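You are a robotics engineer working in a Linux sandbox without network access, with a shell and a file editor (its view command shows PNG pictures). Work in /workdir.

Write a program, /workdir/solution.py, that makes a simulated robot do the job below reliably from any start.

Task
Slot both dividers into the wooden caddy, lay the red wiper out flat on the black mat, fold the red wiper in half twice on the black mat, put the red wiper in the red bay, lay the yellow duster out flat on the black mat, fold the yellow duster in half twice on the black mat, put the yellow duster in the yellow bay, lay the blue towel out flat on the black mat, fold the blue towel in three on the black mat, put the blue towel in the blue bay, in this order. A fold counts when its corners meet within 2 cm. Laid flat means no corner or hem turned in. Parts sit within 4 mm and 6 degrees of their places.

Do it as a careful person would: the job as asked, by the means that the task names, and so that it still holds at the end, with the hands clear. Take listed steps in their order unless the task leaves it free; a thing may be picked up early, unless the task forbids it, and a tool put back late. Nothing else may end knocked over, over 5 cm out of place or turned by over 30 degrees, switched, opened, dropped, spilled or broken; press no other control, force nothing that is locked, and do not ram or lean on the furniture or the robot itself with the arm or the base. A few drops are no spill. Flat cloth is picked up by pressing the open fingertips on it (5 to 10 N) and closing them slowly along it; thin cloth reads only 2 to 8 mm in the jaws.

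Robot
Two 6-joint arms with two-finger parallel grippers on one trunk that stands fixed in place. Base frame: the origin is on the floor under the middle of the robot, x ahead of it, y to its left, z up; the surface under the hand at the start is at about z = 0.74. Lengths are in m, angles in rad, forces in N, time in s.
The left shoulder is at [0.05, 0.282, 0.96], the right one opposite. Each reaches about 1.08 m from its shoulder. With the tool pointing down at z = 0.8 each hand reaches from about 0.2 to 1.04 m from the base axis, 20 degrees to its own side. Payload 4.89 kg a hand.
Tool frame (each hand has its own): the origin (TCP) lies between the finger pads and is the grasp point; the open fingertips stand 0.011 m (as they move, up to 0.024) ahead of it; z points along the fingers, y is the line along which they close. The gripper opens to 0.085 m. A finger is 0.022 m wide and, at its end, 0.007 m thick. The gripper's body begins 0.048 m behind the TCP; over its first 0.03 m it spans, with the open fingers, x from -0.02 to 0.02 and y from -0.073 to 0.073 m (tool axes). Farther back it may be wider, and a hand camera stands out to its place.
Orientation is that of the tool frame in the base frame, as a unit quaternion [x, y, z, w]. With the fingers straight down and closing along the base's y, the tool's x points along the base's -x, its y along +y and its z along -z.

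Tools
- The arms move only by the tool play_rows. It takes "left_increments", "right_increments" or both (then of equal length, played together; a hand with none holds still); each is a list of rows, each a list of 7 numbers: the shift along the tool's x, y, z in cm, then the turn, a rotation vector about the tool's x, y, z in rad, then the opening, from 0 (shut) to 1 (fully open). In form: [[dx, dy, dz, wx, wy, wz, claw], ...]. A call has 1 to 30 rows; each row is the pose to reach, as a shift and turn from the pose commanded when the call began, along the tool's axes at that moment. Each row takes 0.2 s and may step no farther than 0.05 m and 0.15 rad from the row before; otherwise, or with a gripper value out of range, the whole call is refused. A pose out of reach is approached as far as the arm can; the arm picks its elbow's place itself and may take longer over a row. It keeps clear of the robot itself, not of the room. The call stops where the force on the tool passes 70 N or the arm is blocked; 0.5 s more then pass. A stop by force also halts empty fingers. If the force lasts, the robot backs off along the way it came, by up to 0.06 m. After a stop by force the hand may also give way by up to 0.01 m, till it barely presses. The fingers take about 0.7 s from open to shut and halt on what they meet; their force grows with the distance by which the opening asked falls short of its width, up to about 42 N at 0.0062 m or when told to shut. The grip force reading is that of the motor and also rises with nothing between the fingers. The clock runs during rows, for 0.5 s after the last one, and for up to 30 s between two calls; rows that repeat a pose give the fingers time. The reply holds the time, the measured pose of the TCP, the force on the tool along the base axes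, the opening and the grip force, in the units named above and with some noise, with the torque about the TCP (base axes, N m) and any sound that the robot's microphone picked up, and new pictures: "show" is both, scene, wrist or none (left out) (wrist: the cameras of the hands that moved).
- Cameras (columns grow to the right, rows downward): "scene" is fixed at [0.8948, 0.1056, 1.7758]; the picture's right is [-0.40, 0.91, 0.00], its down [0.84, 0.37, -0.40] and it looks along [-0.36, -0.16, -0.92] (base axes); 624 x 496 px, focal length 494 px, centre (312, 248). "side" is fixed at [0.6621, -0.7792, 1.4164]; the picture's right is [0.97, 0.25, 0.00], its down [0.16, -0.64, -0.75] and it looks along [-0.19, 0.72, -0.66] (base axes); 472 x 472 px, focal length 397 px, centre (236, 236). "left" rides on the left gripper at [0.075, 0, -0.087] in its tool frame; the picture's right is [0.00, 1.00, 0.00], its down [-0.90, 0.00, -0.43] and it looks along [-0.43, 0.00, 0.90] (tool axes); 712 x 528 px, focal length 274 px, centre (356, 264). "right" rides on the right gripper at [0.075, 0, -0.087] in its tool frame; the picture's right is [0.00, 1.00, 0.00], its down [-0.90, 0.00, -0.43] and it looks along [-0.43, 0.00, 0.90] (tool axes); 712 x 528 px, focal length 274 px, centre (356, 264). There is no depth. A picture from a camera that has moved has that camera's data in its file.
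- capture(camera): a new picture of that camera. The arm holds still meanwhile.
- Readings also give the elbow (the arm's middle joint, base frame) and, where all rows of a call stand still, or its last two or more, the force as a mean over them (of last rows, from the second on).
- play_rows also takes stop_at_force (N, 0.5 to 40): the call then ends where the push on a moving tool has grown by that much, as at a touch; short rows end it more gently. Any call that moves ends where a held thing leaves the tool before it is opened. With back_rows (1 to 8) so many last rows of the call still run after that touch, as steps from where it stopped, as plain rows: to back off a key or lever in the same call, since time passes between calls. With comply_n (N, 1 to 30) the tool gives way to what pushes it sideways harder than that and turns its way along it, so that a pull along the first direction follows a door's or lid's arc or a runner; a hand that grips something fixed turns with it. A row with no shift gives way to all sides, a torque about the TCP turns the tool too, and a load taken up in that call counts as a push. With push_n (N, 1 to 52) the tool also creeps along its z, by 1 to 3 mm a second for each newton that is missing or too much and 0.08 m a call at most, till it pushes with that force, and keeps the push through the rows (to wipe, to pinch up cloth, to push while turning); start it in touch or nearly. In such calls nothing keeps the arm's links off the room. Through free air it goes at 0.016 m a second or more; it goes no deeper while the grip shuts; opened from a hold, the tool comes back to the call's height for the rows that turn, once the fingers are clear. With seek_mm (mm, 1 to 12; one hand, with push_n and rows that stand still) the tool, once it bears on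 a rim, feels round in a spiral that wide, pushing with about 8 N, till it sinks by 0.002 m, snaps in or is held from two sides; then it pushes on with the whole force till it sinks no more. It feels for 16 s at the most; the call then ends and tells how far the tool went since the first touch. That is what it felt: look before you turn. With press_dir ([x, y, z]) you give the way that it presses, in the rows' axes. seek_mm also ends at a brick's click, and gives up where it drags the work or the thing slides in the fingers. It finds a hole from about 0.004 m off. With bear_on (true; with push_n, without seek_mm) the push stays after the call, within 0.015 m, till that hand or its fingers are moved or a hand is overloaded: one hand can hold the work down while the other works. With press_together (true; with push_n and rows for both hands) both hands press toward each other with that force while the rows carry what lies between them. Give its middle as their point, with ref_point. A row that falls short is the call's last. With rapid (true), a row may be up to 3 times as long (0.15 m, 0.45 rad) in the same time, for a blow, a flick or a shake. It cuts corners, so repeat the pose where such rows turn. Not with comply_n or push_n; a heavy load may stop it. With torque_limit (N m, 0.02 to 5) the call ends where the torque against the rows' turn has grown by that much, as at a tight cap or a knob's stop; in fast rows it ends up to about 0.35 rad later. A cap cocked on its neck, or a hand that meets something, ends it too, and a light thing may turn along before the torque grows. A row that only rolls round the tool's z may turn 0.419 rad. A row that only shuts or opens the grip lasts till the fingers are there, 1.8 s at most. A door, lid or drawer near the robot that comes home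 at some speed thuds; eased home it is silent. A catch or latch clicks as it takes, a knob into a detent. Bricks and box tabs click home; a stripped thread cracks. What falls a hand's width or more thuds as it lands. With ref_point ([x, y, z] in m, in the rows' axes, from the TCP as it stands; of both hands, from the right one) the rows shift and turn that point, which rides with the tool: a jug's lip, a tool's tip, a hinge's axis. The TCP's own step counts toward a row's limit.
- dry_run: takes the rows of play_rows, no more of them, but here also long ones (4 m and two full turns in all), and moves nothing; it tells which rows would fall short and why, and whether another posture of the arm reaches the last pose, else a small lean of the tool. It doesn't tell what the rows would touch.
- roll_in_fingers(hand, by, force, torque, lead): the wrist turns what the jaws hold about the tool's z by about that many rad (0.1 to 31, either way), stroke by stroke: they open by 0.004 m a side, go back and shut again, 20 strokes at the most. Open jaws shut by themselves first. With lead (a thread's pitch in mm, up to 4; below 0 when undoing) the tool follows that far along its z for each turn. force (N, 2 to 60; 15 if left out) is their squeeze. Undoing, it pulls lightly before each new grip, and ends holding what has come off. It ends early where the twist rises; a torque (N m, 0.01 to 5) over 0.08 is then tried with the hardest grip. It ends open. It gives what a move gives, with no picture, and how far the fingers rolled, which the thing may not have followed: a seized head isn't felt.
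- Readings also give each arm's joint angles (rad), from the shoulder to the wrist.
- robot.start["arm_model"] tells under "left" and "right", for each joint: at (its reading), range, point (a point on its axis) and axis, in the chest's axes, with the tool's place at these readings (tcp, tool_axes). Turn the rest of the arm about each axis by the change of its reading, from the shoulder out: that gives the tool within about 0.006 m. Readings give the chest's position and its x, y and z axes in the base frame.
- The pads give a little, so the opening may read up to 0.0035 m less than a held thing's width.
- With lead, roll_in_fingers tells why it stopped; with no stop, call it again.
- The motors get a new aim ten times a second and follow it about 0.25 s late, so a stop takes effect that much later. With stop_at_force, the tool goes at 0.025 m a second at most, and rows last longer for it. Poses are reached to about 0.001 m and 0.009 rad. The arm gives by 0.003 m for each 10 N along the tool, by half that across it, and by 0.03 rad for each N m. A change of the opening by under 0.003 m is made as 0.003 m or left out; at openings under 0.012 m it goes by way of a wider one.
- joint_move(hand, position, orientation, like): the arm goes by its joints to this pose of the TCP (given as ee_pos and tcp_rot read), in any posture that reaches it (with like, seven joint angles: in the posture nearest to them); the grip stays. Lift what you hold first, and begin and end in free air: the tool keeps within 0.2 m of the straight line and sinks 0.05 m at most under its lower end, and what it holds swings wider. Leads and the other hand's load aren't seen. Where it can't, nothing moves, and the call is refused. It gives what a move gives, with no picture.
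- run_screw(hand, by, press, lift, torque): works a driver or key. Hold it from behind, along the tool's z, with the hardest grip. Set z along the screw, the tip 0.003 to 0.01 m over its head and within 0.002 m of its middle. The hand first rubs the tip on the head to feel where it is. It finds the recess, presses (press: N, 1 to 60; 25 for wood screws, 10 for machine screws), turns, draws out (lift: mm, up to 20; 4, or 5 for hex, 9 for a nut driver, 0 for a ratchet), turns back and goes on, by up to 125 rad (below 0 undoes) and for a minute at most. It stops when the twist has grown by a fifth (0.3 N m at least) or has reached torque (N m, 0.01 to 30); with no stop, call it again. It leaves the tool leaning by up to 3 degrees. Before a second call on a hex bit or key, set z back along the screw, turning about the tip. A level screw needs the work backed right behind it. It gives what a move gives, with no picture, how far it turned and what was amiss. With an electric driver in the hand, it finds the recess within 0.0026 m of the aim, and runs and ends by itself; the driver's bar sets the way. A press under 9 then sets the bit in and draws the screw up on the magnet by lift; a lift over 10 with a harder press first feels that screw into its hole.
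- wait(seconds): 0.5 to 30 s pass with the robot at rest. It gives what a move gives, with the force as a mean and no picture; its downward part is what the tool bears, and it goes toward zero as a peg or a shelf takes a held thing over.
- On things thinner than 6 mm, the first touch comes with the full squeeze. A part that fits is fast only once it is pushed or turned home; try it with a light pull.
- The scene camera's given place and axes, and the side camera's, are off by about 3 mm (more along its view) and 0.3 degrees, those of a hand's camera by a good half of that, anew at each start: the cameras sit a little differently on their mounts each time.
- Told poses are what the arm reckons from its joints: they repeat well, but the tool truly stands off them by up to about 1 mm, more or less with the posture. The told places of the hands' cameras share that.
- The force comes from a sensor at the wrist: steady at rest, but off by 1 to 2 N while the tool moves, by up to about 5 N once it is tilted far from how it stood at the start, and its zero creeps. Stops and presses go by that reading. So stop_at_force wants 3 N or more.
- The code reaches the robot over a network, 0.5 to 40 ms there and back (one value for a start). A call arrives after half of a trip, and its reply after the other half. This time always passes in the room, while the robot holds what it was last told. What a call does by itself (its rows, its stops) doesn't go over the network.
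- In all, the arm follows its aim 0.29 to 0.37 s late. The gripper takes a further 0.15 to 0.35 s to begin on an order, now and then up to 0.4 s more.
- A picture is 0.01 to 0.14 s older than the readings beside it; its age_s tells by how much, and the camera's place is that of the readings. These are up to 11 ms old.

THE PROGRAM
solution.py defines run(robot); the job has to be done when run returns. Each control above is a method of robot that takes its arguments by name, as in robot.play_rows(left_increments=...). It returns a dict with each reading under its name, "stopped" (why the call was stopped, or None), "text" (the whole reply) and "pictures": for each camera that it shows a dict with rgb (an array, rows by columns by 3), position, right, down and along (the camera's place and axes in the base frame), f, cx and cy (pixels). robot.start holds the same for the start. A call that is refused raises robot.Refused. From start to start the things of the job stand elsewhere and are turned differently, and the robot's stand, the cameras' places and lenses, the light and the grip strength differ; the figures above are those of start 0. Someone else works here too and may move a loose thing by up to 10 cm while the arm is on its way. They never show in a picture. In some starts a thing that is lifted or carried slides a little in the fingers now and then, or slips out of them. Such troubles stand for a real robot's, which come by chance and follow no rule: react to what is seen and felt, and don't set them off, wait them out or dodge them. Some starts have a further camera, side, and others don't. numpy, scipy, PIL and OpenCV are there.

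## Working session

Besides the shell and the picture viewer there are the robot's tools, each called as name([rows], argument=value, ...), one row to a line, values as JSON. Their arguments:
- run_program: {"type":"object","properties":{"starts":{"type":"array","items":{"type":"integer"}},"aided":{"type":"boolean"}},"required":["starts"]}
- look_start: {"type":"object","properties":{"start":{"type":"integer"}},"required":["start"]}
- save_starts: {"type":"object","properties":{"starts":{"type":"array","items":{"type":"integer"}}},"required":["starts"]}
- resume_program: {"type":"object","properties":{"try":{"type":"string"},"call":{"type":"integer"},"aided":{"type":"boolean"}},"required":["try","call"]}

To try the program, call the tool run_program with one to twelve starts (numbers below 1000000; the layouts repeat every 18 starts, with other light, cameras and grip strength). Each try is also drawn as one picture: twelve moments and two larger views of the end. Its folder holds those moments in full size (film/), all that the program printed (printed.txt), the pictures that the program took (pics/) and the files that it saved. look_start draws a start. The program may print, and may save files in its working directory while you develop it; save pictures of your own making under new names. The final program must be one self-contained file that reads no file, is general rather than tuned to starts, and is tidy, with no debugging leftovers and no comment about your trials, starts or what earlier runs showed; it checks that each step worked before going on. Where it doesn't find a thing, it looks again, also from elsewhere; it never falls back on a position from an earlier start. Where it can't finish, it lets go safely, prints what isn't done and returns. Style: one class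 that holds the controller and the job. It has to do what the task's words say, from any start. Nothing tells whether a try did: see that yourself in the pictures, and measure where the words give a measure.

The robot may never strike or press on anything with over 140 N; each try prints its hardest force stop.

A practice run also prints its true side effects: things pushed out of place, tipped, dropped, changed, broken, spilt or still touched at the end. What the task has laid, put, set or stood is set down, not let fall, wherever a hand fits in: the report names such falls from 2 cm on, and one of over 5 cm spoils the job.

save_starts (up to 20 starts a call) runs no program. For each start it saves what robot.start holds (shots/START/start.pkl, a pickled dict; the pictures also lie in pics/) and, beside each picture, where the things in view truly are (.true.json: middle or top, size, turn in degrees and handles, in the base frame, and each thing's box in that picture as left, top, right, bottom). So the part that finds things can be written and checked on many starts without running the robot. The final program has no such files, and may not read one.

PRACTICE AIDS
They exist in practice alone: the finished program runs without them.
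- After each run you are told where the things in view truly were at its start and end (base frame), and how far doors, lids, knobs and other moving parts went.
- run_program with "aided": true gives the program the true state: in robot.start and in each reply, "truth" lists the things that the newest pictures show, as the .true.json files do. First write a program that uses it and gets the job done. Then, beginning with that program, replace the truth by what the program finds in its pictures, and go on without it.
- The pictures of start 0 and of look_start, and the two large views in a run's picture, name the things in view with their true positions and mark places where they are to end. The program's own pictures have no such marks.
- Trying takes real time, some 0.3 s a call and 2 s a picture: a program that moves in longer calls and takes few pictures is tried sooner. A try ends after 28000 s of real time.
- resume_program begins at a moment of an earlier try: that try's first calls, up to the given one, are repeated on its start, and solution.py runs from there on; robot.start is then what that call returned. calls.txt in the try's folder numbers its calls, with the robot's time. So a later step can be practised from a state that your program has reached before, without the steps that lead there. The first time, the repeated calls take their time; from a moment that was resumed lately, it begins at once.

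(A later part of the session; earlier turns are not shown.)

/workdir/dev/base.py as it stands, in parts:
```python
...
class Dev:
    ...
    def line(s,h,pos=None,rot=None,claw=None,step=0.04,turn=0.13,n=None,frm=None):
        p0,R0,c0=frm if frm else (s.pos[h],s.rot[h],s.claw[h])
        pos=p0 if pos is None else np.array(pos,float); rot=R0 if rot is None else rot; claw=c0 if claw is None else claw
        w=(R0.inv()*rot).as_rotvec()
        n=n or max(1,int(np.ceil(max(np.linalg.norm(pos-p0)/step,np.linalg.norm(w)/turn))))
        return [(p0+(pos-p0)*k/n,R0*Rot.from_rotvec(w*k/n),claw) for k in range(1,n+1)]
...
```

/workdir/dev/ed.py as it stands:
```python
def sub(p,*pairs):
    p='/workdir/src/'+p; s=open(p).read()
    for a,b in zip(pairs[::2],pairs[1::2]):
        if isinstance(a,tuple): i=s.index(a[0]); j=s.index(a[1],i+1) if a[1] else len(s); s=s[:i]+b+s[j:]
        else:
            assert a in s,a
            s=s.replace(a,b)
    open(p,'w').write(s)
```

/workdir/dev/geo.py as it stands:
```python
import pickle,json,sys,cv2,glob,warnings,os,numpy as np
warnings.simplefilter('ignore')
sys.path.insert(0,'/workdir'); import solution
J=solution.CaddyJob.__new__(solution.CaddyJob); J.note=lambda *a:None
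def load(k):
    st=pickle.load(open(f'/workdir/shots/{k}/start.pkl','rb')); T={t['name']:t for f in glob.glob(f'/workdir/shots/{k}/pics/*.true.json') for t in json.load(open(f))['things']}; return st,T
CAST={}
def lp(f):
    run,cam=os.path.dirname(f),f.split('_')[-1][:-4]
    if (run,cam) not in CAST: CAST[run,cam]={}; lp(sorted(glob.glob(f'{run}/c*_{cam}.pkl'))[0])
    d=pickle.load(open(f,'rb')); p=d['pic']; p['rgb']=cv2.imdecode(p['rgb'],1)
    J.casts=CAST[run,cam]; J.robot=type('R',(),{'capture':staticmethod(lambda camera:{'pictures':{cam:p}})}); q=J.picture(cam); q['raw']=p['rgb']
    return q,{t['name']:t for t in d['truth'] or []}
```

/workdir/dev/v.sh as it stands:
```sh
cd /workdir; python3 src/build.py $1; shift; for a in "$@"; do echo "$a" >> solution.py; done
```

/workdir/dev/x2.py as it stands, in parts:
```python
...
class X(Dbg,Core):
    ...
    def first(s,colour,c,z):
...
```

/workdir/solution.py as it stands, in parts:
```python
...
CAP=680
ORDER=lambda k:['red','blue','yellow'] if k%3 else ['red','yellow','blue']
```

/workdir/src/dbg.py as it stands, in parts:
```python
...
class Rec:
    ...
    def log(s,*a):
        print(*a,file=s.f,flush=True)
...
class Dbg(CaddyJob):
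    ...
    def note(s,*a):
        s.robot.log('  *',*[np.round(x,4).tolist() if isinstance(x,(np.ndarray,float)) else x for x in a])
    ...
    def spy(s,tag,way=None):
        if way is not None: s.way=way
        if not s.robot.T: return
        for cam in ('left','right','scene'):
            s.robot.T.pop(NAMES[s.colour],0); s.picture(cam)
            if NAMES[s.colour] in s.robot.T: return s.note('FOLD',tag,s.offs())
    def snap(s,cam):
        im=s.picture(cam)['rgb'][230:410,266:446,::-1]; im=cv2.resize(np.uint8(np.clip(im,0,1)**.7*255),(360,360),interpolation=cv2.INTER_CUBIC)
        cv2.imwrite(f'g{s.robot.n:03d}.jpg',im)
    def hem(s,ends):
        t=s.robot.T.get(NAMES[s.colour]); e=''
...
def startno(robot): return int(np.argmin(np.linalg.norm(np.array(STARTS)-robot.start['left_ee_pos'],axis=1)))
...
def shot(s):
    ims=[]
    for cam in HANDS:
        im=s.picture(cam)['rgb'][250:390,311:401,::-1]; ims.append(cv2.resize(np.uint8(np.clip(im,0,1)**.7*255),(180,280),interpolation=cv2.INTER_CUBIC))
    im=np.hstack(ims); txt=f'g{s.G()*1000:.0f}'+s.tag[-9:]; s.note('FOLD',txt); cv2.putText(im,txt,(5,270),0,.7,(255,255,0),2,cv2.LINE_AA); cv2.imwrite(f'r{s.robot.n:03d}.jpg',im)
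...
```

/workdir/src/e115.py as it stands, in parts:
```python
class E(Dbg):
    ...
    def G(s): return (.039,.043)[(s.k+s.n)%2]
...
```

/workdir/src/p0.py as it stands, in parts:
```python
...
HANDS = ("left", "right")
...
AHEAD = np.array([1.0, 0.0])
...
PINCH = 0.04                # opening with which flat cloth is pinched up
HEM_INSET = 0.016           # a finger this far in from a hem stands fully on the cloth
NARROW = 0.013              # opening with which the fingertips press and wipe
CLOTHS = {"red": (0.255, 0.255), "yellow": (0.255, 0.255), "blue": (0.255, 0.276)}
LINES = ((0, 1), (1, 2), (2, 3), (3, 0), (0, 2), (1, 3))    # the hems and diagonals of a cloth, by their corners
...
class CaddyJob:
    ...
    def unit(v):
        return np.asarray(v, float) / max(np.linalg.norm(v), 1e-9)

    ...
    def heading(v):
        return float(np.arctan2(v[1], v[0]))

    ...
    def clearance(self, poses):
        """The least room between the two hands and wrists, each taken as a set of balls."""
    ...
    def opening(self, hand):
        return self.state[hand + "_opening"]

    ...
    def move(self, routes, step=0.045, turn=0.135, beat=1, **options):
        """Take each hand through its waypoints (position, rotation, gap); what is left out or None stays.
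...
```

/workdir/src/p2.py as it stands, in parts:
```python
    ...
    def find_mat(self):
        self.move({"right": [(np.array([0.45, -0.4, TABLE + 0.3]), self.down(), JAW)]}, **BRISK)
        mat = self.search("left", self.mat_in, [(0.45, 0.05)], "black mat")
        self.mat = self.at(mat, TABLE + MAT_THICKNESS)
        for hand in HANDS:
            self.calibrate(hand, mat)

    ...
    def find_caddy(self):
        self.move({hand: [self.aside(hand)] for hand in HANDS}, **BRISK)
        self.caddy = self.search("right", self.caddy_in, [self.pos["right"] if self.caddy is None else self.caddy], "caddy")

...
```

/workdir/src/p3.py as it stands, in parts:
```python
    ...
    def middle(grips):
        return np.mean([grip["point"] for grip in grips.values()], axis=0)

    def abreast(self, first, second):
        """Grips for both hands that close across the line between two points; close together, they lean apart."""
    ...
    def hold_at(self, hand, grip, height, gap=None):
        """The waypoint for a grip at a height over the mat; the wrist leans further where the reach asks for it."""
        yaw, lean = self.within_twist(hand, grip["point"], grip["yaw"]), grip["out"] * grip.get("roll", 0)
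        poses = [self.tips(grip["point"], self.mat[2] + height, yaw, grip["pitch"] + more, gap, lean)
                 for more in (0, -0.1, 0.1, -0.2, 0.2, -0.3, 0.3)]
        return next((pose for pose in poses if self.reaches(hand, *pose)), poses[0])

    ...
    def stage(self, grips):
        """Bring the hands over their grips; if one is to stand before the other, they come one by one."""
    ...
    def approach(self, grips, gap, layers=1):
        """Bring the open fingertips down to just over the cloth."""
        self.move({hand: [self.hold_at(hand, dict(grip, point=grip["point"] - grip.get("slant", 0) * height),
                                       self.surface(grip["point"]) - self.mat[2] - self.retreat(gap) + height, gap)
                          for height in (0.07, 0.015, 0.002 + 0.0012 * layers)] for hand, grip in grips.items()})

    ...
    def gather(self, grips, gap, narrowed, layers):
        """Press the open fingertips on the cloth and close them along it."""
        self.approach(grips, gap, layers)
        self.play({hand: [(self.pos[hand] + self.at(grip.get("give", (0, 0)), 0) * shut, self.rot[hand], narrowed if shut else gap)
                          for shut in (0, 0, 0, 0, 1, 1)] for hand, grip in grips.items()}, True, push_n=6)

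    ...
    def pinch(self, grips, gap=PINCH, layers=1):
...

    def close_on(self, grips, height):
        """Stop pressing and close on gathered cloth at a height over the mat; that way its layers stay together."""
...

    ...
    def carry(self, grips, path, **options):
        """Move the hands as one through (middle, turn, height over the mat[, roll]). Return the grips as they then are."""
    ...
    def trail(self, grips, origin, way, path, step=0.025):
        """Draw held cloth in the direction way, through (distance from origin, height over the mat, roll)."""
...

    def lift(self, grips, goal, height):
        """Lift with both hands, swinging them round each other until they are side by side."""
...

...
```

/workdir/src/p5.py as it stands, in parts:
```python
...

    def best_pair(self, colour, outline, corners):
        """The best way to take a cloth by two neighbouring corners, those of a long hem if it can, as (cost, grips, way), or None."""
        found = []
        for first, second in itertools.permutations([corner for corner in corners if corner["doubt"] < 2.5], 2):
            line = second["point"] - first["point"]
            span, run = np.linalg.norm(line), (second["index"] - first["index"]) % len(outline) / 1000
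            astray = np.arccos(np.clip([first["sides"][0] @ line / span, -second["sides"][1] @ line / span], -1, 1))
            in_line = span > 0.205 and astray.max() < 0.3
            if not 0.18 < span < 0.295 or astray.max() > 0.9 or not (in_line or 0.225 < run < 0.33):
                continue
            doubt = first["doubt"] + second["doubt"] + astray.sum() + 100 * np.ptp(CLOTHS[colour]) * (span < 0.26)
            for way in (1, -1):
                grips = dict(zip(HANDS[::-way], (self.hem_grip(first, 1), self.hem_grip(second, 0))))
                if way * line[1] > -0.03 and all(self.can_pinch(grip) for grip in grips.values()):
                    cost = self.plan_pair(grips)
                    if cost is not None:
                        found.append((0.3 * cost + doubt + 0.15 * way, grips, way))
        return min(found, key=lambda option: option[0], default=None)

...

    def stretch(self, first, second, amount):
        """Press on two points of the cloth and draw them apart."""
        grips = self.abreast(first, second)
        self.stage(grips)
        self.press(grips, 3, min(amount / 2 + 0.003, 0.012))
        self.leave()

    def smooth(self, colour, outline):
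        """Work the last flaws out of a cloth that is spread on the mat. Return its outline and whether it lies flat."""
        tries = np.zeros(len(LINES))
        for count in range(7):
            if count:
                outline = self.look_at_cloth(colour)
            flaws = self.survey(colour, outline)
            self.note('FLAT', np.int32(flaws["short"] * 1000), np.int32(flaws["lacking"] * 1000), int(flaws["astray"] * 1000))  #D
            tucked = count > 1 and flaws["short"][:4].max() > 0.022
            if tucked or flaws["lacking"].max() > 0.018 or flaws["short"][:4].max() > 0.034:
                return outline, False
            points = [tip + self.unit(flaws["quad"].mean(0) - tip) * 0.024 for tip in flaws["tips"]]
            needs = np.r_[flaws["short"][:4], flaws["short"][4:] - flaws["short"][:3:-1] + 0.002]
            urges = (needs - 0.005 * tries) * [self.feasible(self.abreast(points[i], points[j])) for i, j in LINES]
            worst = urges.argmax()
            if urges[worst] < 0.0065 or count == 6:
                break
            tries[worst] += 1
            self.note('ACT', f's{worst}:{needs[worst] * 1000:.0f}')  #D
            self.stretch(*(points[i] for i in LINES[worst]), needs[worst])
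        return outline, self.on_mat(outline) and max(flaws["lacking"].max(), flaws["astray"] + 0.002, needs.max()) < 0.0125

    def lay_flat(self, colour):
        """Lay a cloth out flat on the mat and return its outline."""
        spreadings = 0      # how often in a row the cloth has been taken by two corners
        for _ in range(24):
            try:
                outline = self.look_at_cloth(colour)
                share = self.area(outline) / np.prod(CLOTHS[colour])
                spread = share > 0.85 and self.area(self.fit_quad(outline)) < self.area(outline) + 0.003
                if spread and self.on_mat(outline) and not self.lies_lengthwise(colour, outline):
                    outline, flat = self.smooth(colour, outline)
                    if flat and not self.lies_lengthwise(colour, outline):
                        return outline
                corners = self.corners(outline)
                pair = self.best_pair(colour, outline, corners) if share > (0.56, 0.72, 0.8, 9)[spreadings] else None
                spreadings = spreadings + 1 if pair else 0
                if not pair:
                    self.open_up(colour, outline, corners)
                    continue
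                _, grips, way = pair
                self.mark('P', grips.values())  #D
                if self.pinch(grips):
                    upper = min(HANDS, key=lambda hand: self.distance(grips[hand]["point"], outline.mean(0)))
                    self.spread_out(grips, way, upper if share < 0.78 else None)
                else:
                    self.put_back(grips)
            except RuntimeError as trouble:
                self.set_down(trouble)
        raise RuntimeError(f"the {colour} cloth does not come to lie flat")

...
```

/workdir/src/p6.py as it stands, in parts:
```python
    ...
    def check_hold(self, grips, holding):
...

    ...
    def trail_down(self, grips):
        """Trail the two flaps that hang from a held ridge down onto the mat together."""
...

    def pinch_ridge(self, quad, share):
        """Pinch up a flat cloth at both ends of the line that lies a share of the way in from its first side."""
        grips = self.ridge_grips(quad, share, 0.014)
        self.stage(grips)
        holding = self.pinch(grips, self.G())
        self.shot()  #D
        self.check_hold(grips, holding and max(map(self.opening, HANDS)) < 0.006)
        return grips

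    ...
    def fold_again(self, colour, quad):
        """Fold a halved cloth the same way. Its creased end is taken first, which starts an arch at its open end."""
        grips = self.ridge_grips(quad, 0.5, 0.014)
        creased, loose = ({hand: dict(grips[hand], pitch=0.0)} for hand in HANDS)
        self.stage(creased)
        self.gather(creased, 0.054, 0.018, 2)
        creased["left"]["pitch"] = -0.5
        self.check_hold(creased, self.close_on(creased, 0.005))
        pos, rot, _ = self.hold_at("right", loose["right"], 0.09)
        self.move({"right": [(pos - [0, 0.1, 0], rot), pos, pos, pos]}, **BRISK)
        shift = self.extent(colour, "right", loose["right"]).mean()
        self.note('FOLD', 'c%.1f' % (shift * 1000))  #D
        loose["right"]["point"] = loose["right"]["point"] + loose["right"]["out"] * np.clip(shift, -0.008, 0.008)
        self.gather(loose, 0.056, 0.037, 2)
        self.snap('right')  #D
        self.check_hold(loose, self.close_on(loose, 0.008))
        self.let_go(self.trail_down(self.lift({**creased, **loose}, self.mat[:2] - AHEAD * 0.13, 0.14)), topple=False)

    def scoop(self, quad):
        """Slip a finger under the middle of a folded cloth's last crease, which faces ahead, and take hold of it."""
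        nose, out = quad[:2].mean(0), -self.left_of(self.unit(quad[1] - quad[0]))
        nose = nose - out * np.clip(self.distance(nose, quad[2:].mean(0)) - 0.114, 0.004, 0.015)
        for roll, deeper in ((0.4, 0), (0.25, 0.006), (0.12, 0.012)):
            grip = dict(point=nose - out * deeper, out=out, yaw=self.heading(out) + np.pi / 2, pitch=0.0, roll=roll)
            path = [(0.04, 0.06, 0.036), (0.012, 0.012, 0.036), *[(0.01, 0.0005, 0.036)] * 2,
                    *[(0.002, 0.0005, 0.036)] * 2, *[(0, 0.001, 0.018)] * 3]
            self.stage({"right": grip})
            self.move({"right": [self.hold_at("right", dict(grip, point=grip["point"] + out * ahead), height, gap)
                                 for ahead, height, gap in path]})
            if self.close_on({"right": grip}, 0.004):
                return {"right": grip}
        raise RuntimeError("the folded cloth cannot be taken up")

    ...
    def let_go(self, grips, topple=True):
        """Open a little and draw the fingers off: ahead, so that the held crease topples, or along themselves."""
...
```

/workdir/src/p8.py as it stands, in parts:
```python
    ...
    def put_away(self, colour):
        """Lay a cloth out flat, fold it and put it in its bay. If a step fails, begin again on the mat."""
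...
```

View /workdir/dev/m.png

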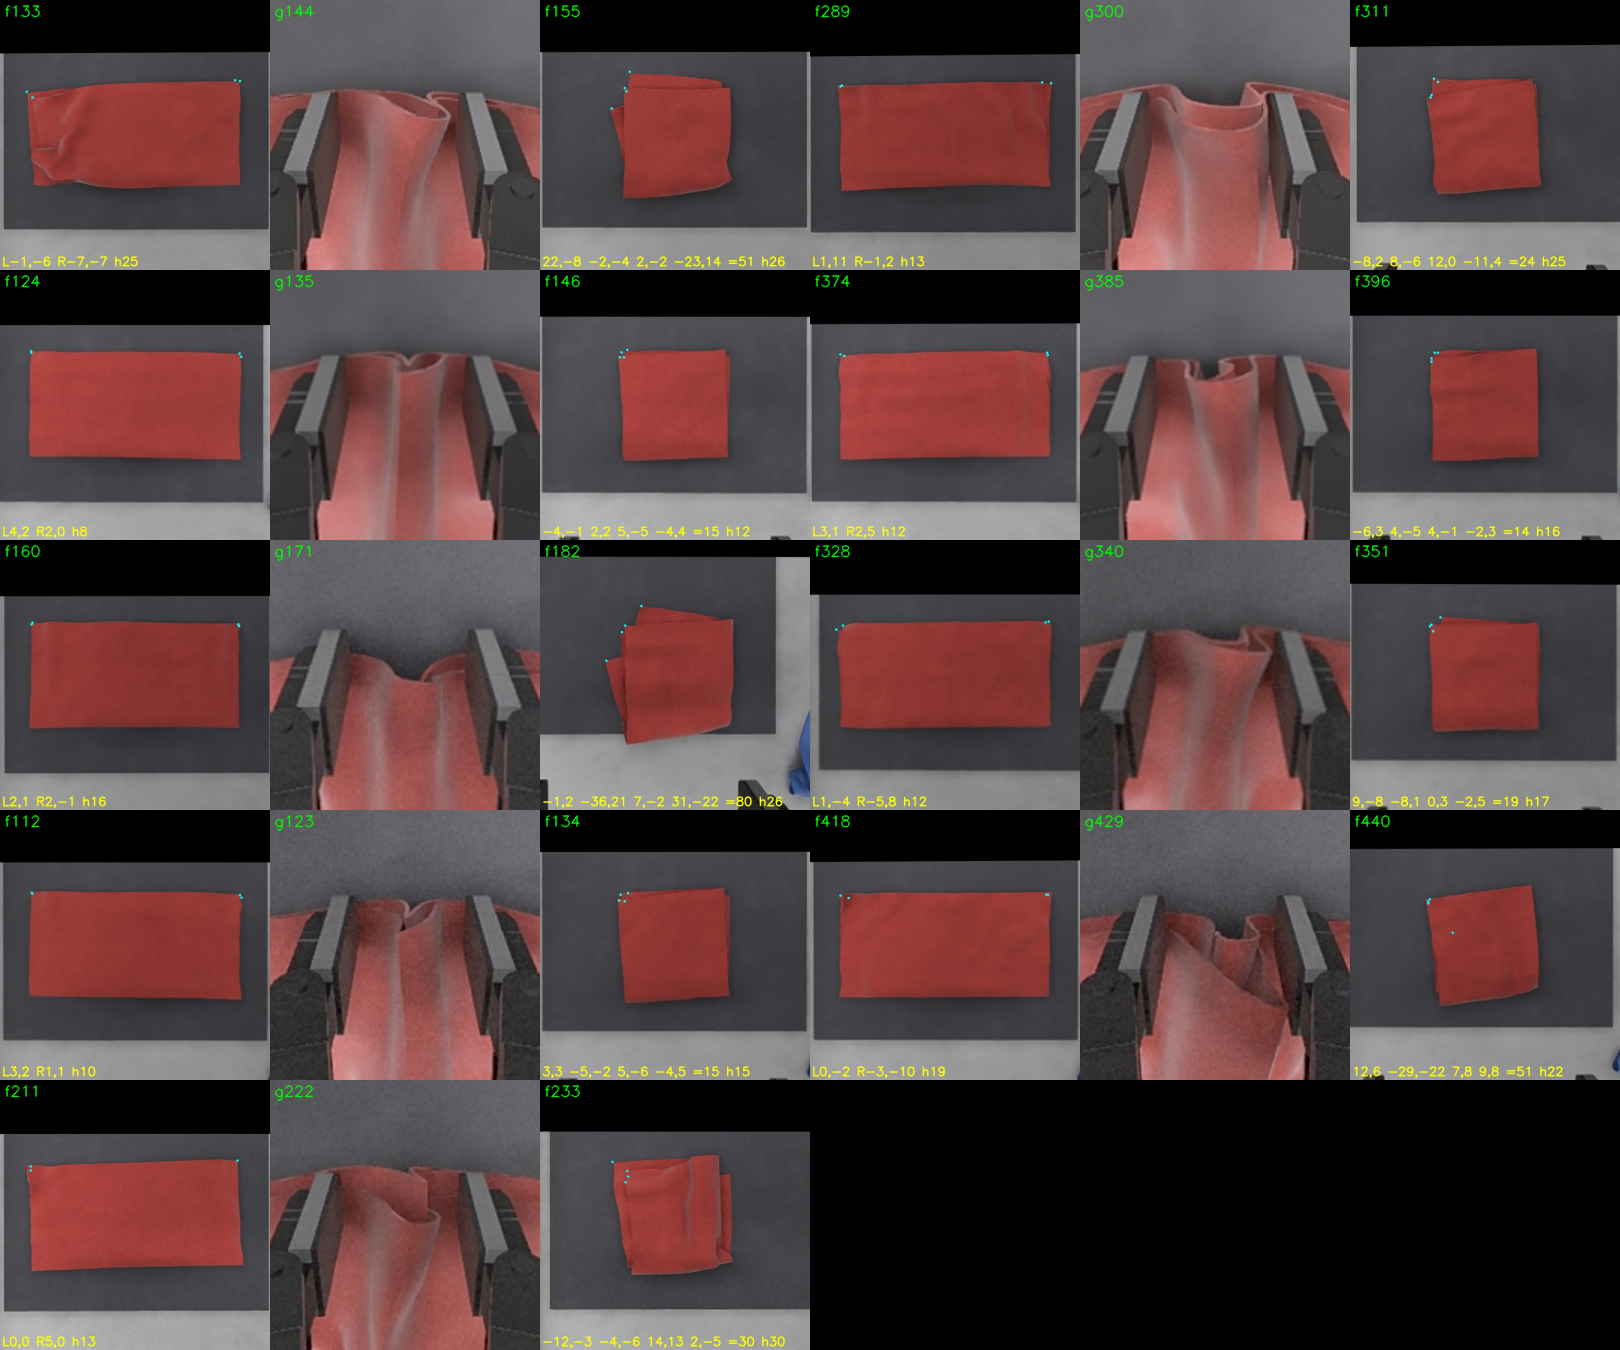

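```bash
cd /workdir; cat > dev/vv.py <<'E'
import glob,sys,cv2,numpy as np
cols,w=int(sys.argv[1]),int(sys.argv[2]); I=[]
for a in sys.argv[3:]:
    r,lo,hi=(a.split(':')+['0','9999'])[:3] if a.count(':')==2 else (a,0,9999)
    for f in sorted(glob.glob(f'/workdir/runs/{r}/v[0-9]*.jpg'),key=lambda f:int(f.split('/v')[-1][:-4])):
        if int(lo)<=int(f.split('/v')[-1][:-4])<=int(hi):
            im=cv2.imread(f); c=cv2.resize(im[140:520,140:520],(w,w),interpolation=cv2.INTER_AREA)
            cv2.putText(c,r.split('start')[1]+':'+f.split('/v')[-1][:-4],(2,12),0,.4,(0,255,255),1,cv2.LINE_AA); I.append(c)
I+=[I[0]*0]*(-len(I)%cols)
cv2.imwrite('/workdir/dev/m.png',np.vstack([np.hstack(I[i:i+cols]) for i in range(0,len(I),cols)]))
E
python3 dev/vv.py 8 200 115_start1 115_start3; grep -h 'FLAT' runs/115_start1/log.txt | tail -14
```

```text
  * FLAT [13, 6, 3, 4, 10, 10] [11, 2, 0, 1] 9
  * FLAT [13, 8, 6, 3, 9, 12] [9, 2, 0, 0] 9
  * FLAT [12, 8, 7, 3, 10, 11] [10, 1, 0, 0] 9
  * FLAT [13, 8, 2, 3, 9, 10] [9, 0, 0, 0] 8
  * FLAT [12, 12, 7, 8, 16, 13] [10, 1, 1, 1] 9
  * FLAT [12, 10, 7, 12, 18, 12] [9, 2, 0, 1] 9
  * FLAT [20, 11, 8, 3, 21, 9] [15, 2, 1, 1] 12
  * FLAT [14, 9, 7, 6, 17, 9] [14, 2, 1, 0] 12
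  * FLAT [15, 6, 6, 4, 12, 10] [14, 1, 0, 0] 12
  * FLAT [14, 12, 12, 9, 21, 13] [15, 2, 3, 0] 12
  * FLAT [16, 15, 11, 6, 18, 17] [7, 5, 3, 1] 5
  * FLAT [18, 17, 9, 4, 15, 20] [4, 6, 3, 0] 5
  * FLAT [18, 15, 5, 4, 14, 17] [3, 6, 1, 0] 4
  * FLAT [19, 15, 6, 3, 13, 17] [4, 5, 1, 0] 4
```

View /workdir/dev/m.png

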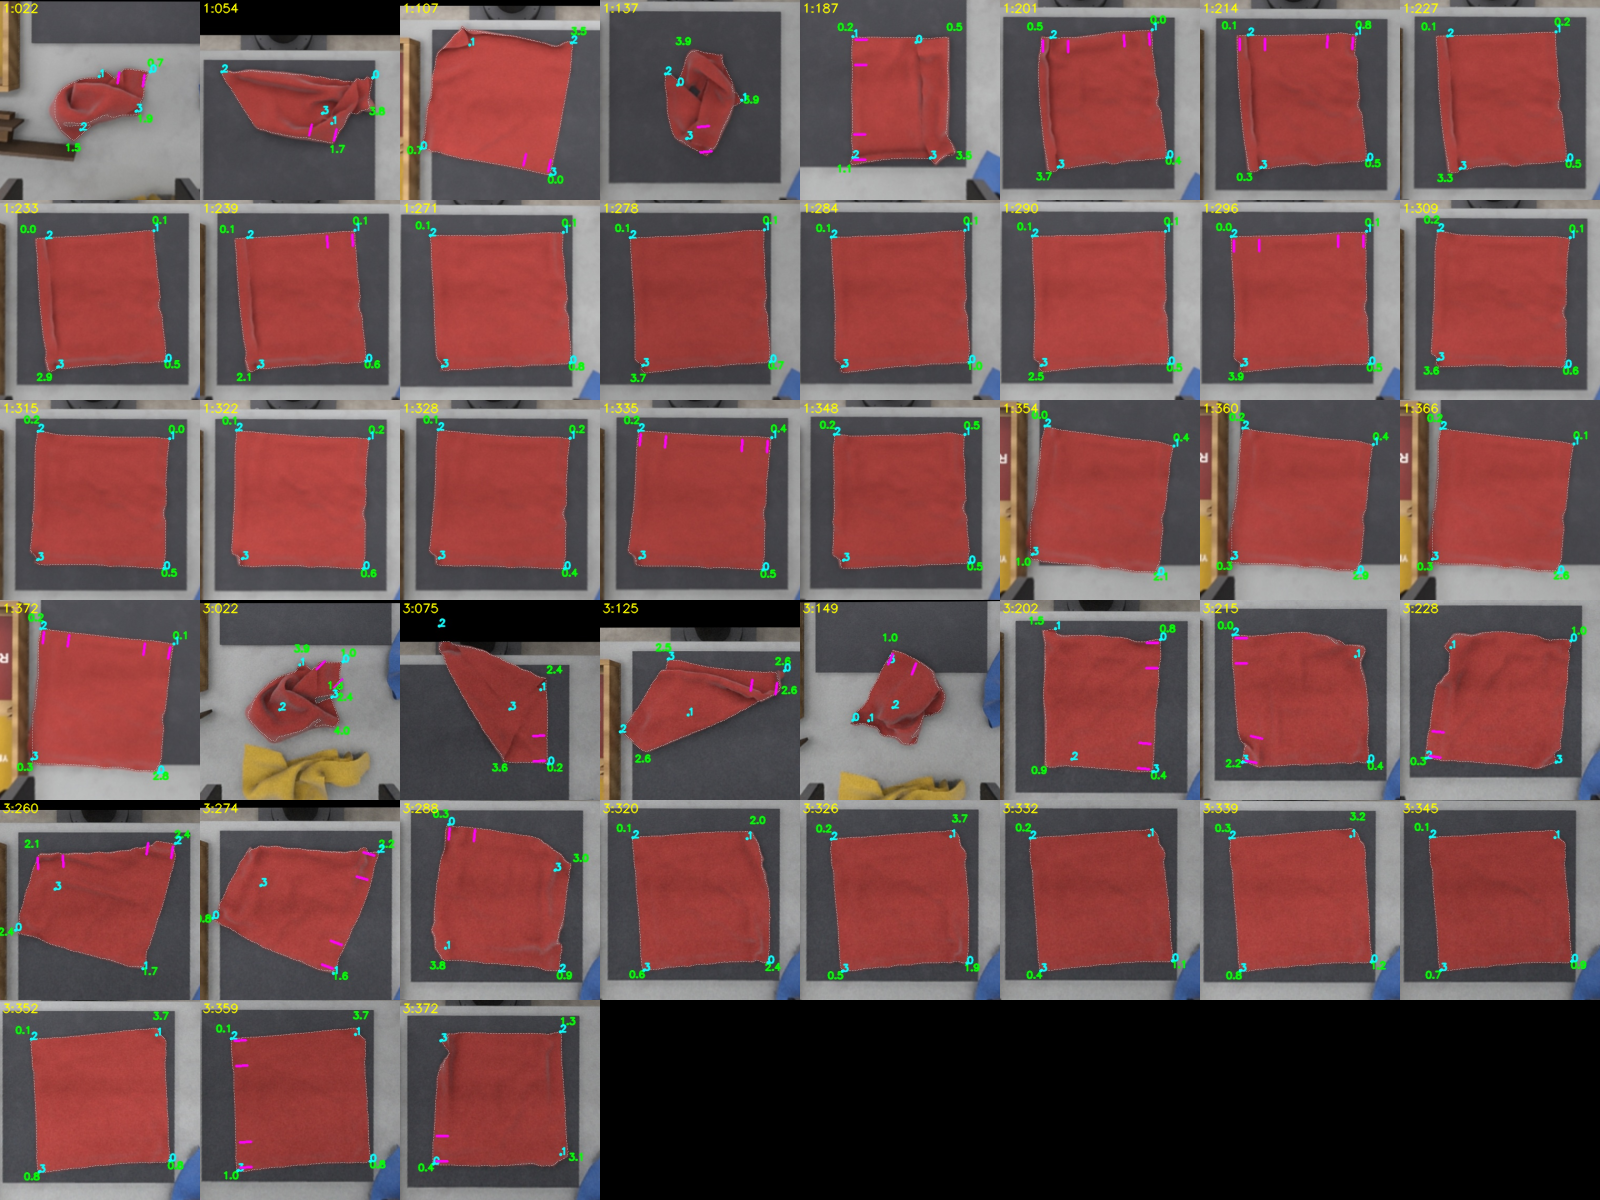

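```bash
cd /workdir; cat > dev/curl.py <<'E'
import sys,glob,re,numpy as np
for run in sys.argv[1:]:
  for r in sorted(glob.glob(f'/workdir/runs/{run}*'),key=lambda r:int(r.split('start')[1])):
    L=open(r+'/log.txt').read().split('\n')
    for i,l in enumerate(L):
        if not l.startswith('  * RES flat'): continue
        t=[x for x in L[:i] if x.startswith('  * truth')][-1]; col=t.split()[2]; T=np.array(eval(t[t.index('[['):]))
        if col=='blue': continue
        c=T[:,:2]-T[:,:2].mean(0); z=[int(round((T[np.argmax(c@d),2]-.745)*1000)) for d in ([1,-1],[1,1],[-1,1],[-1,-1])]
        F=[x[9:] for x in L[i:i+60] if 'FOLD air' in x or 'FOLD Q' in x][:2]
        print(r.split('/')[-1],col[0],'zFR,FL,NL,NR',z,[x for x in L[:i] if 'FLAT' in x][-1][9:],'|',F[0] if F else '',F[1][F[1].index('L'):] if len(F)>1 else '')
E
python3 dev/curl.py 111 115
```

```text
111_start0 r zFR,FL,NL,NR [0, 0, 8, 0] [4, 6, 2, 2, 6, 5] [3, 4, 1, 2] 2 | air L11,-11 R-1,5 L37,-31 R5,-8 h22
111_start1 r zFR,FL,NL,NR [1, 0, 1, 0] [4, 4, 3, 6, 6, 6] [1, 3, 2, 4] 3 | air L-1,3 R4,-1 L-1,3 R25,23 h15
111_start1 y zFR,FL,NL,NR [0, 1, 0, 0] [0, 4, 2, 0, 3, 1] [1, 3, 4, 2] 2 | air L-4,-1 R-3,-2 L-2,0 R-9,1 h15
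111_start2 r zFR,FL,NL,NR [7, 0, 0, 0] [4, 2, 2, 1, 4, 2] [0, 4, 1, 2] 2 | air L-4,5 R0,-1 L7,-6 R0,3 h15
111_start3 r zFR,FL,NL,NR [1, 0, 1, 3] [3, 4, 0, 1, 4, 3] [3, 1, 4, 2] 3 | air L3,-2 R4,1 L0,0 R0,0 h9
111_start3 y zFR,FL,NL,NR [0, 0, 0, 1] [4, 5, 1, 1, 4, 4] [2, 6, 3, 0] 4 | air L3,1 R-1,-3 L3,-1 R3,2 h8
111_start5 r zFR,FL,NL,NR [4, 0, 4, 4] [5, 3, 0, 2, 2, 5] [3, 1, 2, 0] 3 | air L-4,3 R2,2 L-1,-1 R2,-1 h11
111_start5 y zFR,FL,NL,NR [2, 0, 0, 5] [5, 5, 4, 3, 6, 5] [3, 5, 3, 0] 6 | air L-24,-10 R-2,-7 L24,15 R0,7 h13
111_start7 r zFR,FL,NL,NR [0, 0, 6, 0] [2, 1, 1, 3, 2, 3] [4, 1, 2, 2] 4 | air L-1,-3 R-4,-1 L0,2 R2,0 h22
111_start7 r zFR,FL,NL,NR [8, 0, 0, 0] [3, 7, 4, 0, 7, 3] [1, 4, 2, 0] 2 | air L-1,4 R-1,-3 L1,3 R1,2 h22
111_start8 r zFR,FL,NL,NR [1, 3, 0, 0] [3, 3, 4, 7, 3, 10] [3, 4, 3, 5] 3 | air L4,-4 R-5,-8 L5,-2 R-5,-7 h20
111_start10 r zFR,FL,NL,NR [4, 5, 1, 0] [5, 4, 3, 2, 5, 6] [4, 3, 3, 1] 5 | air L0,-1 R1,-2 L1,-4 R1,3 h11
111_start12 r zFR,FL,NL,NR [1, 1, 0, 5] [3, 4, 5, 1, 5, 4] [3, 1, 5, 1] 4 | air L2,1 R-5,-7 L0,3 R-4,1 h22
111_start12 r zFR,FL,NL,NR [1, 0, 0, 0] [2, 6, 2, 3, 6, 3] [0, 5, 0, 3] 3 | air L-4,-1 R-3,1 L3,1 R-1,0 h22
111_start14 r zFR,FL,NL,NR [1, 2, 0, 1] [2, 2, 1, 1, 0, 4] [3, 2, 1, 1] 2 | air L5,1 R-2,-4 L3,0 R3,0 h8
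111_start17 r zFR,FL,NL,NR [2, 0, 0, 1] [5, 5, 3, 3, 5, 6] [3, 4, 1, 1] 2 | air L6,3 R0,-1 L1,-1 R1,2 h17
115_start0 r zFR,FL,NL,NR [0, 1, 0, 0] [6, 1, 4, 3, 2, 8] [4, 1, 1, 2] 2 | air L-3,-9 R-3,-7 L-1,-6 R-7,-7 h25
115_start0 r zFR,FL,NL,NR [7, 0, 4, 4] [1, 3, 6, 4, 5, 6] [2, 1, 2, 0] 3 | air L4,-7 R-1,-2 L1,11 R-1,2 h13
115_start2 r zFR,FL,NL,NR [0, 2, 0, 0] [5, 2, 3, 3, 7, 3] [1, 1, 2, 2] 2 | air L2,0 R1,1 L4,2 R2,0 h8
115_start2 r zFR,FL,NL,NR [2, 0, 0, 0] [10, 7, 4, 5, 11, 8] [3, 1, 2, 3] 3 | air L1,5 R0,-6 L3,1 R2,5 h12
115_start4 r zFR,FL,NL,NR [0, 0, 0, 0] [3, 8, 5, 2, 8, 5] [3, 3, 2, 1] 3 | air L5,1 R-1,0 L2,1 R2,-1 h16
115_start6 r zFR,FL,NL,NR [5, 0, 0, 0] [5, 6, 4, 3, 5, 8] [2, 2, 1, 3] 5 | air L0,2 R-5,8 L1,-4 R-5,8 h12
115_start7 r zFR,FL,NL,NR [10, 7, 0, 0] [1, 3, 3, 1, 3, 3] [0, 1, 2, 2] 4 | air L3,1 R6,2 L3,2 R1,1 h10
115_start7 r zFR,FL,NL,NR [0, 7, 6, 15] [9, 3, 4, 5, 4, 11] [3, 0, 1, 4] 4 | air L2,4 R-14,-15 L0,-2 R-3,-10 h19
115_start8 r zFR,FL,NL,NR [0, 0, 0, 9] [6, 2, 5, 3, 7, 5] [5, 0, 1, 1] 3 | air L-2,2 R-5,-8 L0,0 R5,0 h13
115_start9 r zFR,FL,NL,NR [1, 0, 0, 0] [4, 7, 7, 4, 10, 6] [1, 6, 3, 2] 4 | air L0,4 R0,-1 L2,5 R3,-1 h10
115_start9 y zFR,FL,NL,NR [3, 0, 0, 0] [3, 6, 2, 2, 6, 3] [0, 5, 3, 0] 4 | air L-1,4 R-1,-5 L0,6 R1,-2 h9
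115_start13 r zFR,FL,NL,NR [3, 0, 0, 0] [4, 2, 3, 2, 5, 3] [0, 2, 0, 3] 2 | air L-2,2 R1,-3 L2,0 R0,1 h8
115_start13 y zFR,FL,NL,NR [0, 0, 5, 0] [4, 5, 4, 4, 4, 8] [3, 0, 3, 3] 2 | air L-5,-6 R-1,-4 L-2,-2 R-1,-4 h8
115_start14 r zFR,FL,NL,NR [0, 0, 0, 6] [5, 7, 2, 6, 9, 5] [0, 4, 1, 3] 2 | air L0,5 R5,-8 L1,-4 R2,-4 h13
115_start14 r zFR,FL,NL,NR [0, 1, 3, 0] [10, 5, 5, 8, 11, 10] [10, 3, 0, 2] 7 | air L1,0 R-12,-12 L2,-1 R13,12 h13
115_start17 r zFR,FL,NL,NR [2, 0, 0, 8] [4, 12, 7, 6, 10, 11] [2, 4, 0, 5] 5 | air L-3,0 R2,5 L3,3 R-1,-5 h12
```

```bash
cd /workdir; cp -r src /tmp/src_bak4; python3 - <<'E'
import sys; sys.path.insert(0,'dev')
from ed import sub
sub('p3.py','grip.get("slant", 0) * height),','grip.get("slant", 0) * min(height, 0.024)),','(0.07, 0.015, 0.002 + 0.0012 * layers)','(0.068, 0.024, 0.012, 0.002 + 0.0012 * layers)')
sub('p5.py',
'''    def best_pair(self, colour, outline, corners):
        """The best way to take a cloth by two neighbouring corners, those of a long hem if it can, as (cost, grips, way), or None."""
''','''    def best_pair(self, colour, outline, corners, last):
        """The best way to take a cloth by two neighbouring corners, as (cost, grips, way), or None.

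        It prefers a hem of the full length, and another one than that which was last laid down, the given way.
        """
''',
'''            doubt = first["doubt"] + second["doubt"] + astray.sum() + 100 * np.ptp(CLOTHS[colour]) * (span < 0.26)
''','''            doubt = first["doubt"] + second["doubt"] + astray.sum() + 1.5 * (last * line[1] > 0.15)
            doubt += np.clip(150 * (max(CLOTHS[colour]) - 0.012 - span), 0, 2)
''',
'''    def stretch(self, first, second, amount):
        """Press on two points of the cloth and draw them apart."""
        grips = self.abreast(first, second)
''','''    def stretch(self, first, second, middle, amount):
        """Come down on two corners from the middle, which lays them flat if they stand up, and draw them apart."""
        grips = {hand: dict(grip, slant=1.25 * self.unit(grip["point"] - middle)) for hand, grip in self.abreast(first, second).items()}
''',
'''            points = [tip + self.unit(flaws["quad"].mean(0) - tip) * 0.024 for tip in flaws["tips"]]
''','''            middle = flaws["quad"].mean(0)
            points = [tip + self.unit(middle - tip) * 0.022 for tip in (flaws["tips"] + flaws["quad"]) / 2]
''',
'''            urges = (needs - 0.005 * tries) * [''','''            urges = np.maximum(needs, flaws["lacking"][list(LINES)].max(1) + 0.1 * needs) - 0.005 * tries
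            urges *= [''',
'LINES[worst]), needs[worst])','LINES[worst]), middle, max(needs[worst], 0))',
'max(flaws["lacking"].max(), flaws["astray"] + 0.002, needs.max()) < 0.0125','max(flaws["lacking"].max(), flaws["astray"], needs.max() - 0.003) < 0.0095',
'''        spreadings = 0      # how often in a row the cloth has been taken by two corners
''','''        spreadings = way = 0    # how often in a row the cloth has been taken by two corners, and which way it then went
''',
'pair = self.best_pair(colour, outline, corners) if share > (0.56, 0.72, 0.8, 9)[spreadings] else None\n                spreadings = spreadings + 1 if pair else 0\n                if not pair:\n',
'pair = self.best_pair(colour, outline, corners, way) if share > (0.56, 0.72, 0.8, 9)[spreadings] else None\n                spreadings += 1\n                if not pair:\n                    spreadings = way = 0\n')
sub('p5.py','flaws["lacking"][list(LINES)]','flaws["lacking"][np.array(LINES)]')
sub('p6.py','holding = self.pinch(grips, self.G())\n        self.shot()  #D\n        self.check_hold(grips, holding and max(map(self.opening, HANDS)) < 0.006)',
 'self.check_hold(grips, self.pinch(grips) and max(map(self.opening, HANDS)) < WEDGED)',
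 'self.gather(creased, 0.054, 0.018, 2)',"self.gather(creased, *self.V[0], 2)\n        self.snap('left')  #D",
 'self.gather(loose, 0.056, 0.037, 2)','self.gather(loose, *self.V[1], 2)',
 '''        self.let_go(self.trail_down(self.lift({**creased, **loose}, self.mat[:2] - AHEAD * 0.13, 0.14)), topple=False)
''','''        grips = self.trail_down(self.lift({**creased, **loose}, self.mat[:2] - AHEAD * 0.13, 0.14))
        self.spy('land')  #D
        self.let_go(self.carry(grips, [(self.middle(grips) - AHEAD * 0.003, 0, 0.006, -0.1)]), topple=False)
''',
 ('        for roll, deeper in ((0.4, 0)','        raise RuntimeError("the folded cloth cannot'),
'''        for roll, deeper in ((0.45, 0), (0.55, 0.003), (0.25, 0.007), (0.12, 0.012)):
            grip = dict(point=nose - out * deeper, out=out, yaw=self.heading(out) + np.pi / 2, pitch=0.0, roll=roll)
            path = [(0.032, 0.06, 0.039), (0.008, 0.012, 0.039), *[(0.005, 0.0005, 0.039)] * 2,
                    *[(0.002, 0.0005, 0.039)] * 2, *[(0, 0.001, 0.018)] * 3]
            self.stage({"right": grip})
            self.move({"right": [self.hold_at("right", dict(grip, point=grip["point"] + out * ahead), height, gap)  #D
                                 for ahead, height, gap in path[:6]]}); self.snap('right', 's'); path = path[5:]  #D
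            self.move({"right": [self.hold_at("right", dict(grip, point=grip["point"] + out * ahead), height, gap)
                                 for ahead, height, gap in path]})
            if self.close_on({"right": grip}, 0.004):
                self.snap('right', 's')  #D
                if self.opening("right") < WEDGED:
                    return {"right": grip}
                self.let_go(self.trail({"right": grip}, grip["point"], out, [(0.008, 0.005, roll), (0.005, 0.005, -0.6)]), topple=False)
''')
sub('p0.py','HEM_INSET =','WEDGED = 0.0065             # shut jaws that read more than this have cloth wedged crosswise between them\nHEM_INSET =')
sub('dbg.py',"def snap(s,cam):","def snap(s,cam,p='g'):","cv2.imwrite(f'g{s.robot.n:03d}.jpg',im)\n    def hem","cv2.imwrite(f'{p}{s.robot.n:03d}.jpg',im)\n    def hem")
E
grep -n -A22 'def scoop' src/p6.py
cat > src/e116.py <<'E'
class E(Dbg):
    n=0
    def lay_flat(s,colour):
        s.colour=colour; o=Dbg.lay_flat(s,colour); s.n+=1; s.robot.cap=min(max(s.robot.cap,s.robot.clock+110),CAP+80); s.V=VS[(s.k+s.n)%len(VS)]; s.note('FOLD',f'V{(s.k+s.n)%len(VS)}'+colour[0]); return o
    def folded(s,colour,size,slack): return Dbg.folded(s,colour,size,(.025,.025))
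def run(robot):
    k=startno(robot); r=Rec(robot); s=E(r); r.cap=CAP; s.k=k
    try:
        s.find_mat(); s.find_caddy()
        for colour in ORDER(k): s.put_away(colour); s.note('RES','stowed',int(r.clock))
    except TimeUp: pass
    except Exception: r.log(traceback.format_exc())
E
sh dev/v.sh e116.py CAP=1330 "ORDER=lambda k:['red','yellow','blue']" "VS=[((.042,.014),(.056,.037)),((.042,.014),(.043,.026))]"; cat src/fake.py | head -60
```

```text
70:    def scoop(self, quad):
71-        """Slip a finger under the middle of a folded cloth's last crease, which faces ahead, and take hold of it."""
72-        nose, out = quad[:2].mean(0), -self.left_of(self.unit(quad[1] - quad[0]))
73-        nose = nose - out * np.clip(self.distance(nose, quad[2:].mean(0)) - 0.114, 0.004, 0.015)
74-        for roll, deeper in ((0.45, 0), (0.55, 0.003), (0.25, 0.007), (0.12, 0.012)):
75-            grip = dict(point=nose - out * deeper, out=out, yaw=self.heading(out) + np.pi / 2, pitch=0.0, roll=roll)
76-            path = [(0.032, 0.06, 0.039), (0.008, 0.012, 0.039), *[(0.005, 0.0005, 0.039)] * 2,
77-                    *[(0.002, 0.0005, 0.039)] * 2, *[(0, 0.001, 0.018)] * 3]
78-            self.stage({"right": grip})
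79-            self.move({"right": [self.hold_at("right", dict(grip, point=grip["point"] + out * ahead), height, gap)  #D
80-                                 for ahead, height, gap in path[:6]]}); self.snap('right', 's'); path = path[5:]  #D
81-            self.move({"right": [self.hold_at("right", dict(grip, point=grip["point"] + out * ahead), height, gap)
82-                                 for ahead, height, gap in path]})
83-            if self.close_on({"right": grip}, 0.004):
84-                self.snap('right', 's')  #D
85-                if self.opening("right") < WEDGED:
86-                    return {"right": grip}
87-                self.let_go(self.trail({"right": grip}, grip["point"], out, [(0.008, 0.005, roll), (0.005, 0.005, -0.6)]), topple=False)
88-        raise RuntimeError("the folded cloth cannot be taken up")
89-
90-    def extent(self, colour, hand, grip):
91-        """How far the cloth on the mat reaches behind and ahead of a grip, as the hand over it sees it."""
92-        ticks = np.arange(-0.145, 0.145, 0.0005)
# offline smoke test: kinematic fake robot with a drawn scene; reports poses that the arm model calls out of reach
import sys,os,traceback,numpy as np,cv2
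from scipy.spatial.transform import Rotation as R
sys.path.insert(0,'/workdir/dev'); from geo import *
os.makedirs('/tmp/f',exist_ok=True); os.chdir('/tmp/f'); S=solution
RGB={'red':(180,45,40),'yellow':(200,160,20),'blue':(40,80,160)}
class F:
    class Refused(Exception): pass
    def __init__(s,k):
        s.start,T=load(k); s.st=dict(s.start); s.st.pop('pictures'); s.mat=np.array(T['black mat']['top']); s.cad=np.r_[s.mat[:2]+[.055,-.35],0]; s.rng=np.random.default_rng(k); s.bad=set(); s.n={}; s.calls=set()
    def play_rows(s,**kw):
        P={}; names=[f.name for f in traceback.extract_stack()]; s.calls|=set(names); where='/'.join([n for n in names if n not in('play','move','go','call','play_rows','carry','trail')][-2:])
        for h in('left','right'):
            rows=kw.get(h+'_increments'); r=R.from_quat(s.st[h+'_tcp_rot']); P[h]=[(np.array(s.st[h+'_ee_pos']),r)]*30
            if not rows: continue
            assert 1<=len(rows)<=30; a=np.vstack([np.zeros(7),rows]); m=3 if kw.get('rapid') else 1
            assert np.linalg.norm(np.diff(a[:,:3],axis=0),axis=1).max()<=5*m+1e-6, 'step'
            rs=R.from_rotvec(a[:,3:6]); assert (rs[:-1].inv()*rs[1:]).magnitude().max()<=0.15*m,'turn'
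            assert a[:,6].min()>=0 and a[:,6].max()<=1
            P[h]=[(s.st[h+'_ee_pos']+r.apply(x[:3])/100,r*q) for x,q in zip(a[1:],rs[1:])]; n=len(rows)
            if not all(J.reaches(h,*p) for p in P[h]): s.bad.add('reach '+h+' '+where)
            s.st[h+'_ee_pos']=np.round(P[h][-1][0],4).tolist(); s.st[h+'_tcp_rot']=P[h][-1][1].as_quat().tolist(); s.st[h+'_opening']=max(0.003,a[-1,6]*0.085)
        if min(J.clearance({h:P[h][i] for h in P}) for i in range(n-1,-1,-2))<0.002: s.bad.add('touch '+where)
        s.st['clock']+=0.5+0.2*n; s.st['stopped']=None; s.st['text']=''
        return dict(s.st)
    def capture(s,camera):
        h=camera; r=R.from_quat(s.st[h+'_tcp_rot']); fr=[f for f,_ in traceback.walk_stack(sys._getframe())]; names=[f.f_code.co_name for f in fr]; loc={k:v for f in fr[:0:-1] for k,v in f.f_locals.items()}
        p=dict(rgb=np.full((528,712,3),170,np.uint8),f=274,cx=356,cy=264,position=s.st[h+'_ee_pos']+r.apply([.075,0,-.087]),right=r.apply([0,1,0]),down=r.apply([-.9025,0,-.4307]),along=r.apply([-.4307,0,.9025]))
        def poly(P,c):
            if ((P-p['position'])@p['along']).min()>.02: cv2.fillPoly(p['rgb'],[np.int32(J.project(p,P)*16)],c,cv2.LINE_AA,4)
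        def box(pose,b,z,c): poly(np.c_[J.placed(np.array(pose),J.box_corners(b)),[z]*4],c)
        col=loc.get('colour','red'); m=np.r_[s.mat[:2],0]
        if r.apply([0,0,1])[2]>-0.5:
            o=S.OTHER[h]; poly(s.st[o+'_ee_pos']+R.from_quat(s.st[o+'_tcp_rot']).apply([[0,0,0],[.06,0,.24],[0,.02,.34],[-.03,.05,.25]]),RGB[col])
        else:
            box(m,(0,0,.33,.33),.744,(60,60,62)); box(s.cad,S.CADDY,.746,(200,165,120))
            for c,b in S.PATCHES.items(): box(s.cad,b,.746,RGB[c])
            for n,x in (('long',.29),('short',.25)): box(s.cad,(x,0,.006,max(S.SLOTS[n][2:])),.796,(105,75,55))
            if 'folded' in names: box(m+[.06,0,.05],(0,0,*loc['size'][::-1]),.746,RGB[col])
            elif 'extent' in names: box(m+[0,0,.05],(0,0,.25,.27),.746,RGB[col])
            elif 'stands_in' in names: box(s.cad,loc['box'],.794,(105,75,55))
            elif 'look_at_cloth' in names:
                n=s.n[col]=s.n.get(col,0)+1
                if n<=2: box(m+{'red':(.26,0,.3),'yellow':(.42,0,.3),'blue':(.22,.28,.3)}[col],(0,0,.1,.17),.746,RGB[col])
                else:
                    q=J.placed(m+[0,0,s.rng.uniform(-.15,.15)],J.box_corners((0,0,*S.CLOTHS[col][::int(os.environ.get('W',1)) if n<14 else 1])))+s.rng.normal(0,.005*(n<9),(4,2))
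                    if n<6: q=np.vstack([q[1:],q[0]*.84+q[3]*.16,q[0]*.84+q[1]*.16])
                    poly(np.c_[q,[.746]*len(q)],RGB[col])
        return {'pictures':{camera:p}}
for k in map(int,sys.argv[1:]):
    f=F(k); S.run(f)
    L=open('log.txt').read().split('\n'); print(k,int(f.st['clock']),'; '.join(l[4:60].replace('ACT ','') for l in L if l.startswith(('  * ACT','  * TROUBLE')))[:300],f.bad); print('\n'.join(l for l in L if l and not l.startswith(('#','  * ')))[-700:],end='')
```

```bash
cd /workdir; (timeout 400 python3 src/fake.py 7 2>&1 | tail -5); sh dev/v.sh e116.py CAP=700 "ORDER=lambda k:['red','yellow','blue'] if k%3 else ['yellow','red','blue']" "VS=[((.042,.014),(.056,.037)),((.042,.014),(.043,.026))]"; sed -i "s/^ORDER=.*/ORDER=lambda k:['red','yellow','blue']/" solution.py; tail -3 solution.py
```

```text
7 669 S; Sh249; P; P; P; s1:12; s5:12; s0:16; P; P; s2:8; s0:14; s5:13; S; Sh249; P; P; P; s3:9; s0:8; s1:14 {'touch press/approach', 'touch stretch/press'}
CAP=700
ORDER=lambda k:['red','yellow','blue']
VS=[((.042,.014),(.056,.037)),((.042,.014),(.043,.026))]
```

```bash
cd /workdir; python3 - <<'E'
import sys; sys.path.insert(0,'dev')
from geo import *
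for m in ((.362,-.025),(.412,.175),(.512,.125),(.462,.025),(.362,.025)):
    J.mat=np.r_[m,.744]; out=[]
    q=J.mat[:2]+np.array([[1,-1],[1,1],[-1,1],[-1,-1]])*.108
    for i,j in solution.LINES:
        g=J.abreast(q[i],q[j]); r=[]
        for s,h in ((0,0),(.03,.024)):
            P={k:J.hold_at(k,dict(x,point=x['point']-s*J.unit(x['point']-J.mat[:2])),h) for k,x in g.items()}
            r.append(int(J.clearance(P)*1000))
        out.append(r)
    print(m,out)
E
```

```text
(0.362, -0.025) [[76, 33], [8, -18], [76, 33], [44, 10], [165, 105], [165, 105]]
(0.412, 0.175) [[76, 33], [-18, -60], [61, 33], [7, -29], [151, 105], [130, 82]]
(0.512, 0.125) [[76, 33], [-17, -56], [76, 33], [7, -28], [165, 105], [140, 92]]
(0.462, 0.025) [[76, 33], [-5, -37], [76, 33], [26, -7], [165, 105], [162, 105]]
(0.362, 0.025) [[76, 33], [0, -29], [76, 33], [37, 4], [165, 105], [165, 105]]
```

```bash
cd /workdir; python3 - <<'E'
import sys; sys.path.insert(0,'dev')
from ed import sub
sub('p5.py','''        grips = {hand: dict(grip, slant=1.25 * self.unit(grip["point"] - middle)) for hand, grip in self.abreast(first, second).items()}
''','''        grips = {hand: dict(grip, slant=1.25 * self.unit(grip["point"] - middle) * [abs(grip["out"][1]) > 0.5, 1])
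                 for hand, grip in self.abreast(first, second).items()}
''')
E
sh dev/v.sh e116.py CAP=700 "ORDER=lambda k:['red','yellow','blue']" "VS=[((.042,.014),(.056,.037)),((.042,.014),(.043,.026))]"; (timeout 400 python3 src/fake.py 7 2>&1 | tail -5)
```

```text
7 669 S; Sh249; P; P; P; s1:12; s5:12; s0:16; P; P; s2:8; s0:14; s5:13; S; Sh249; P; P; P; s3:9; s0:8; s1:14 set()
```

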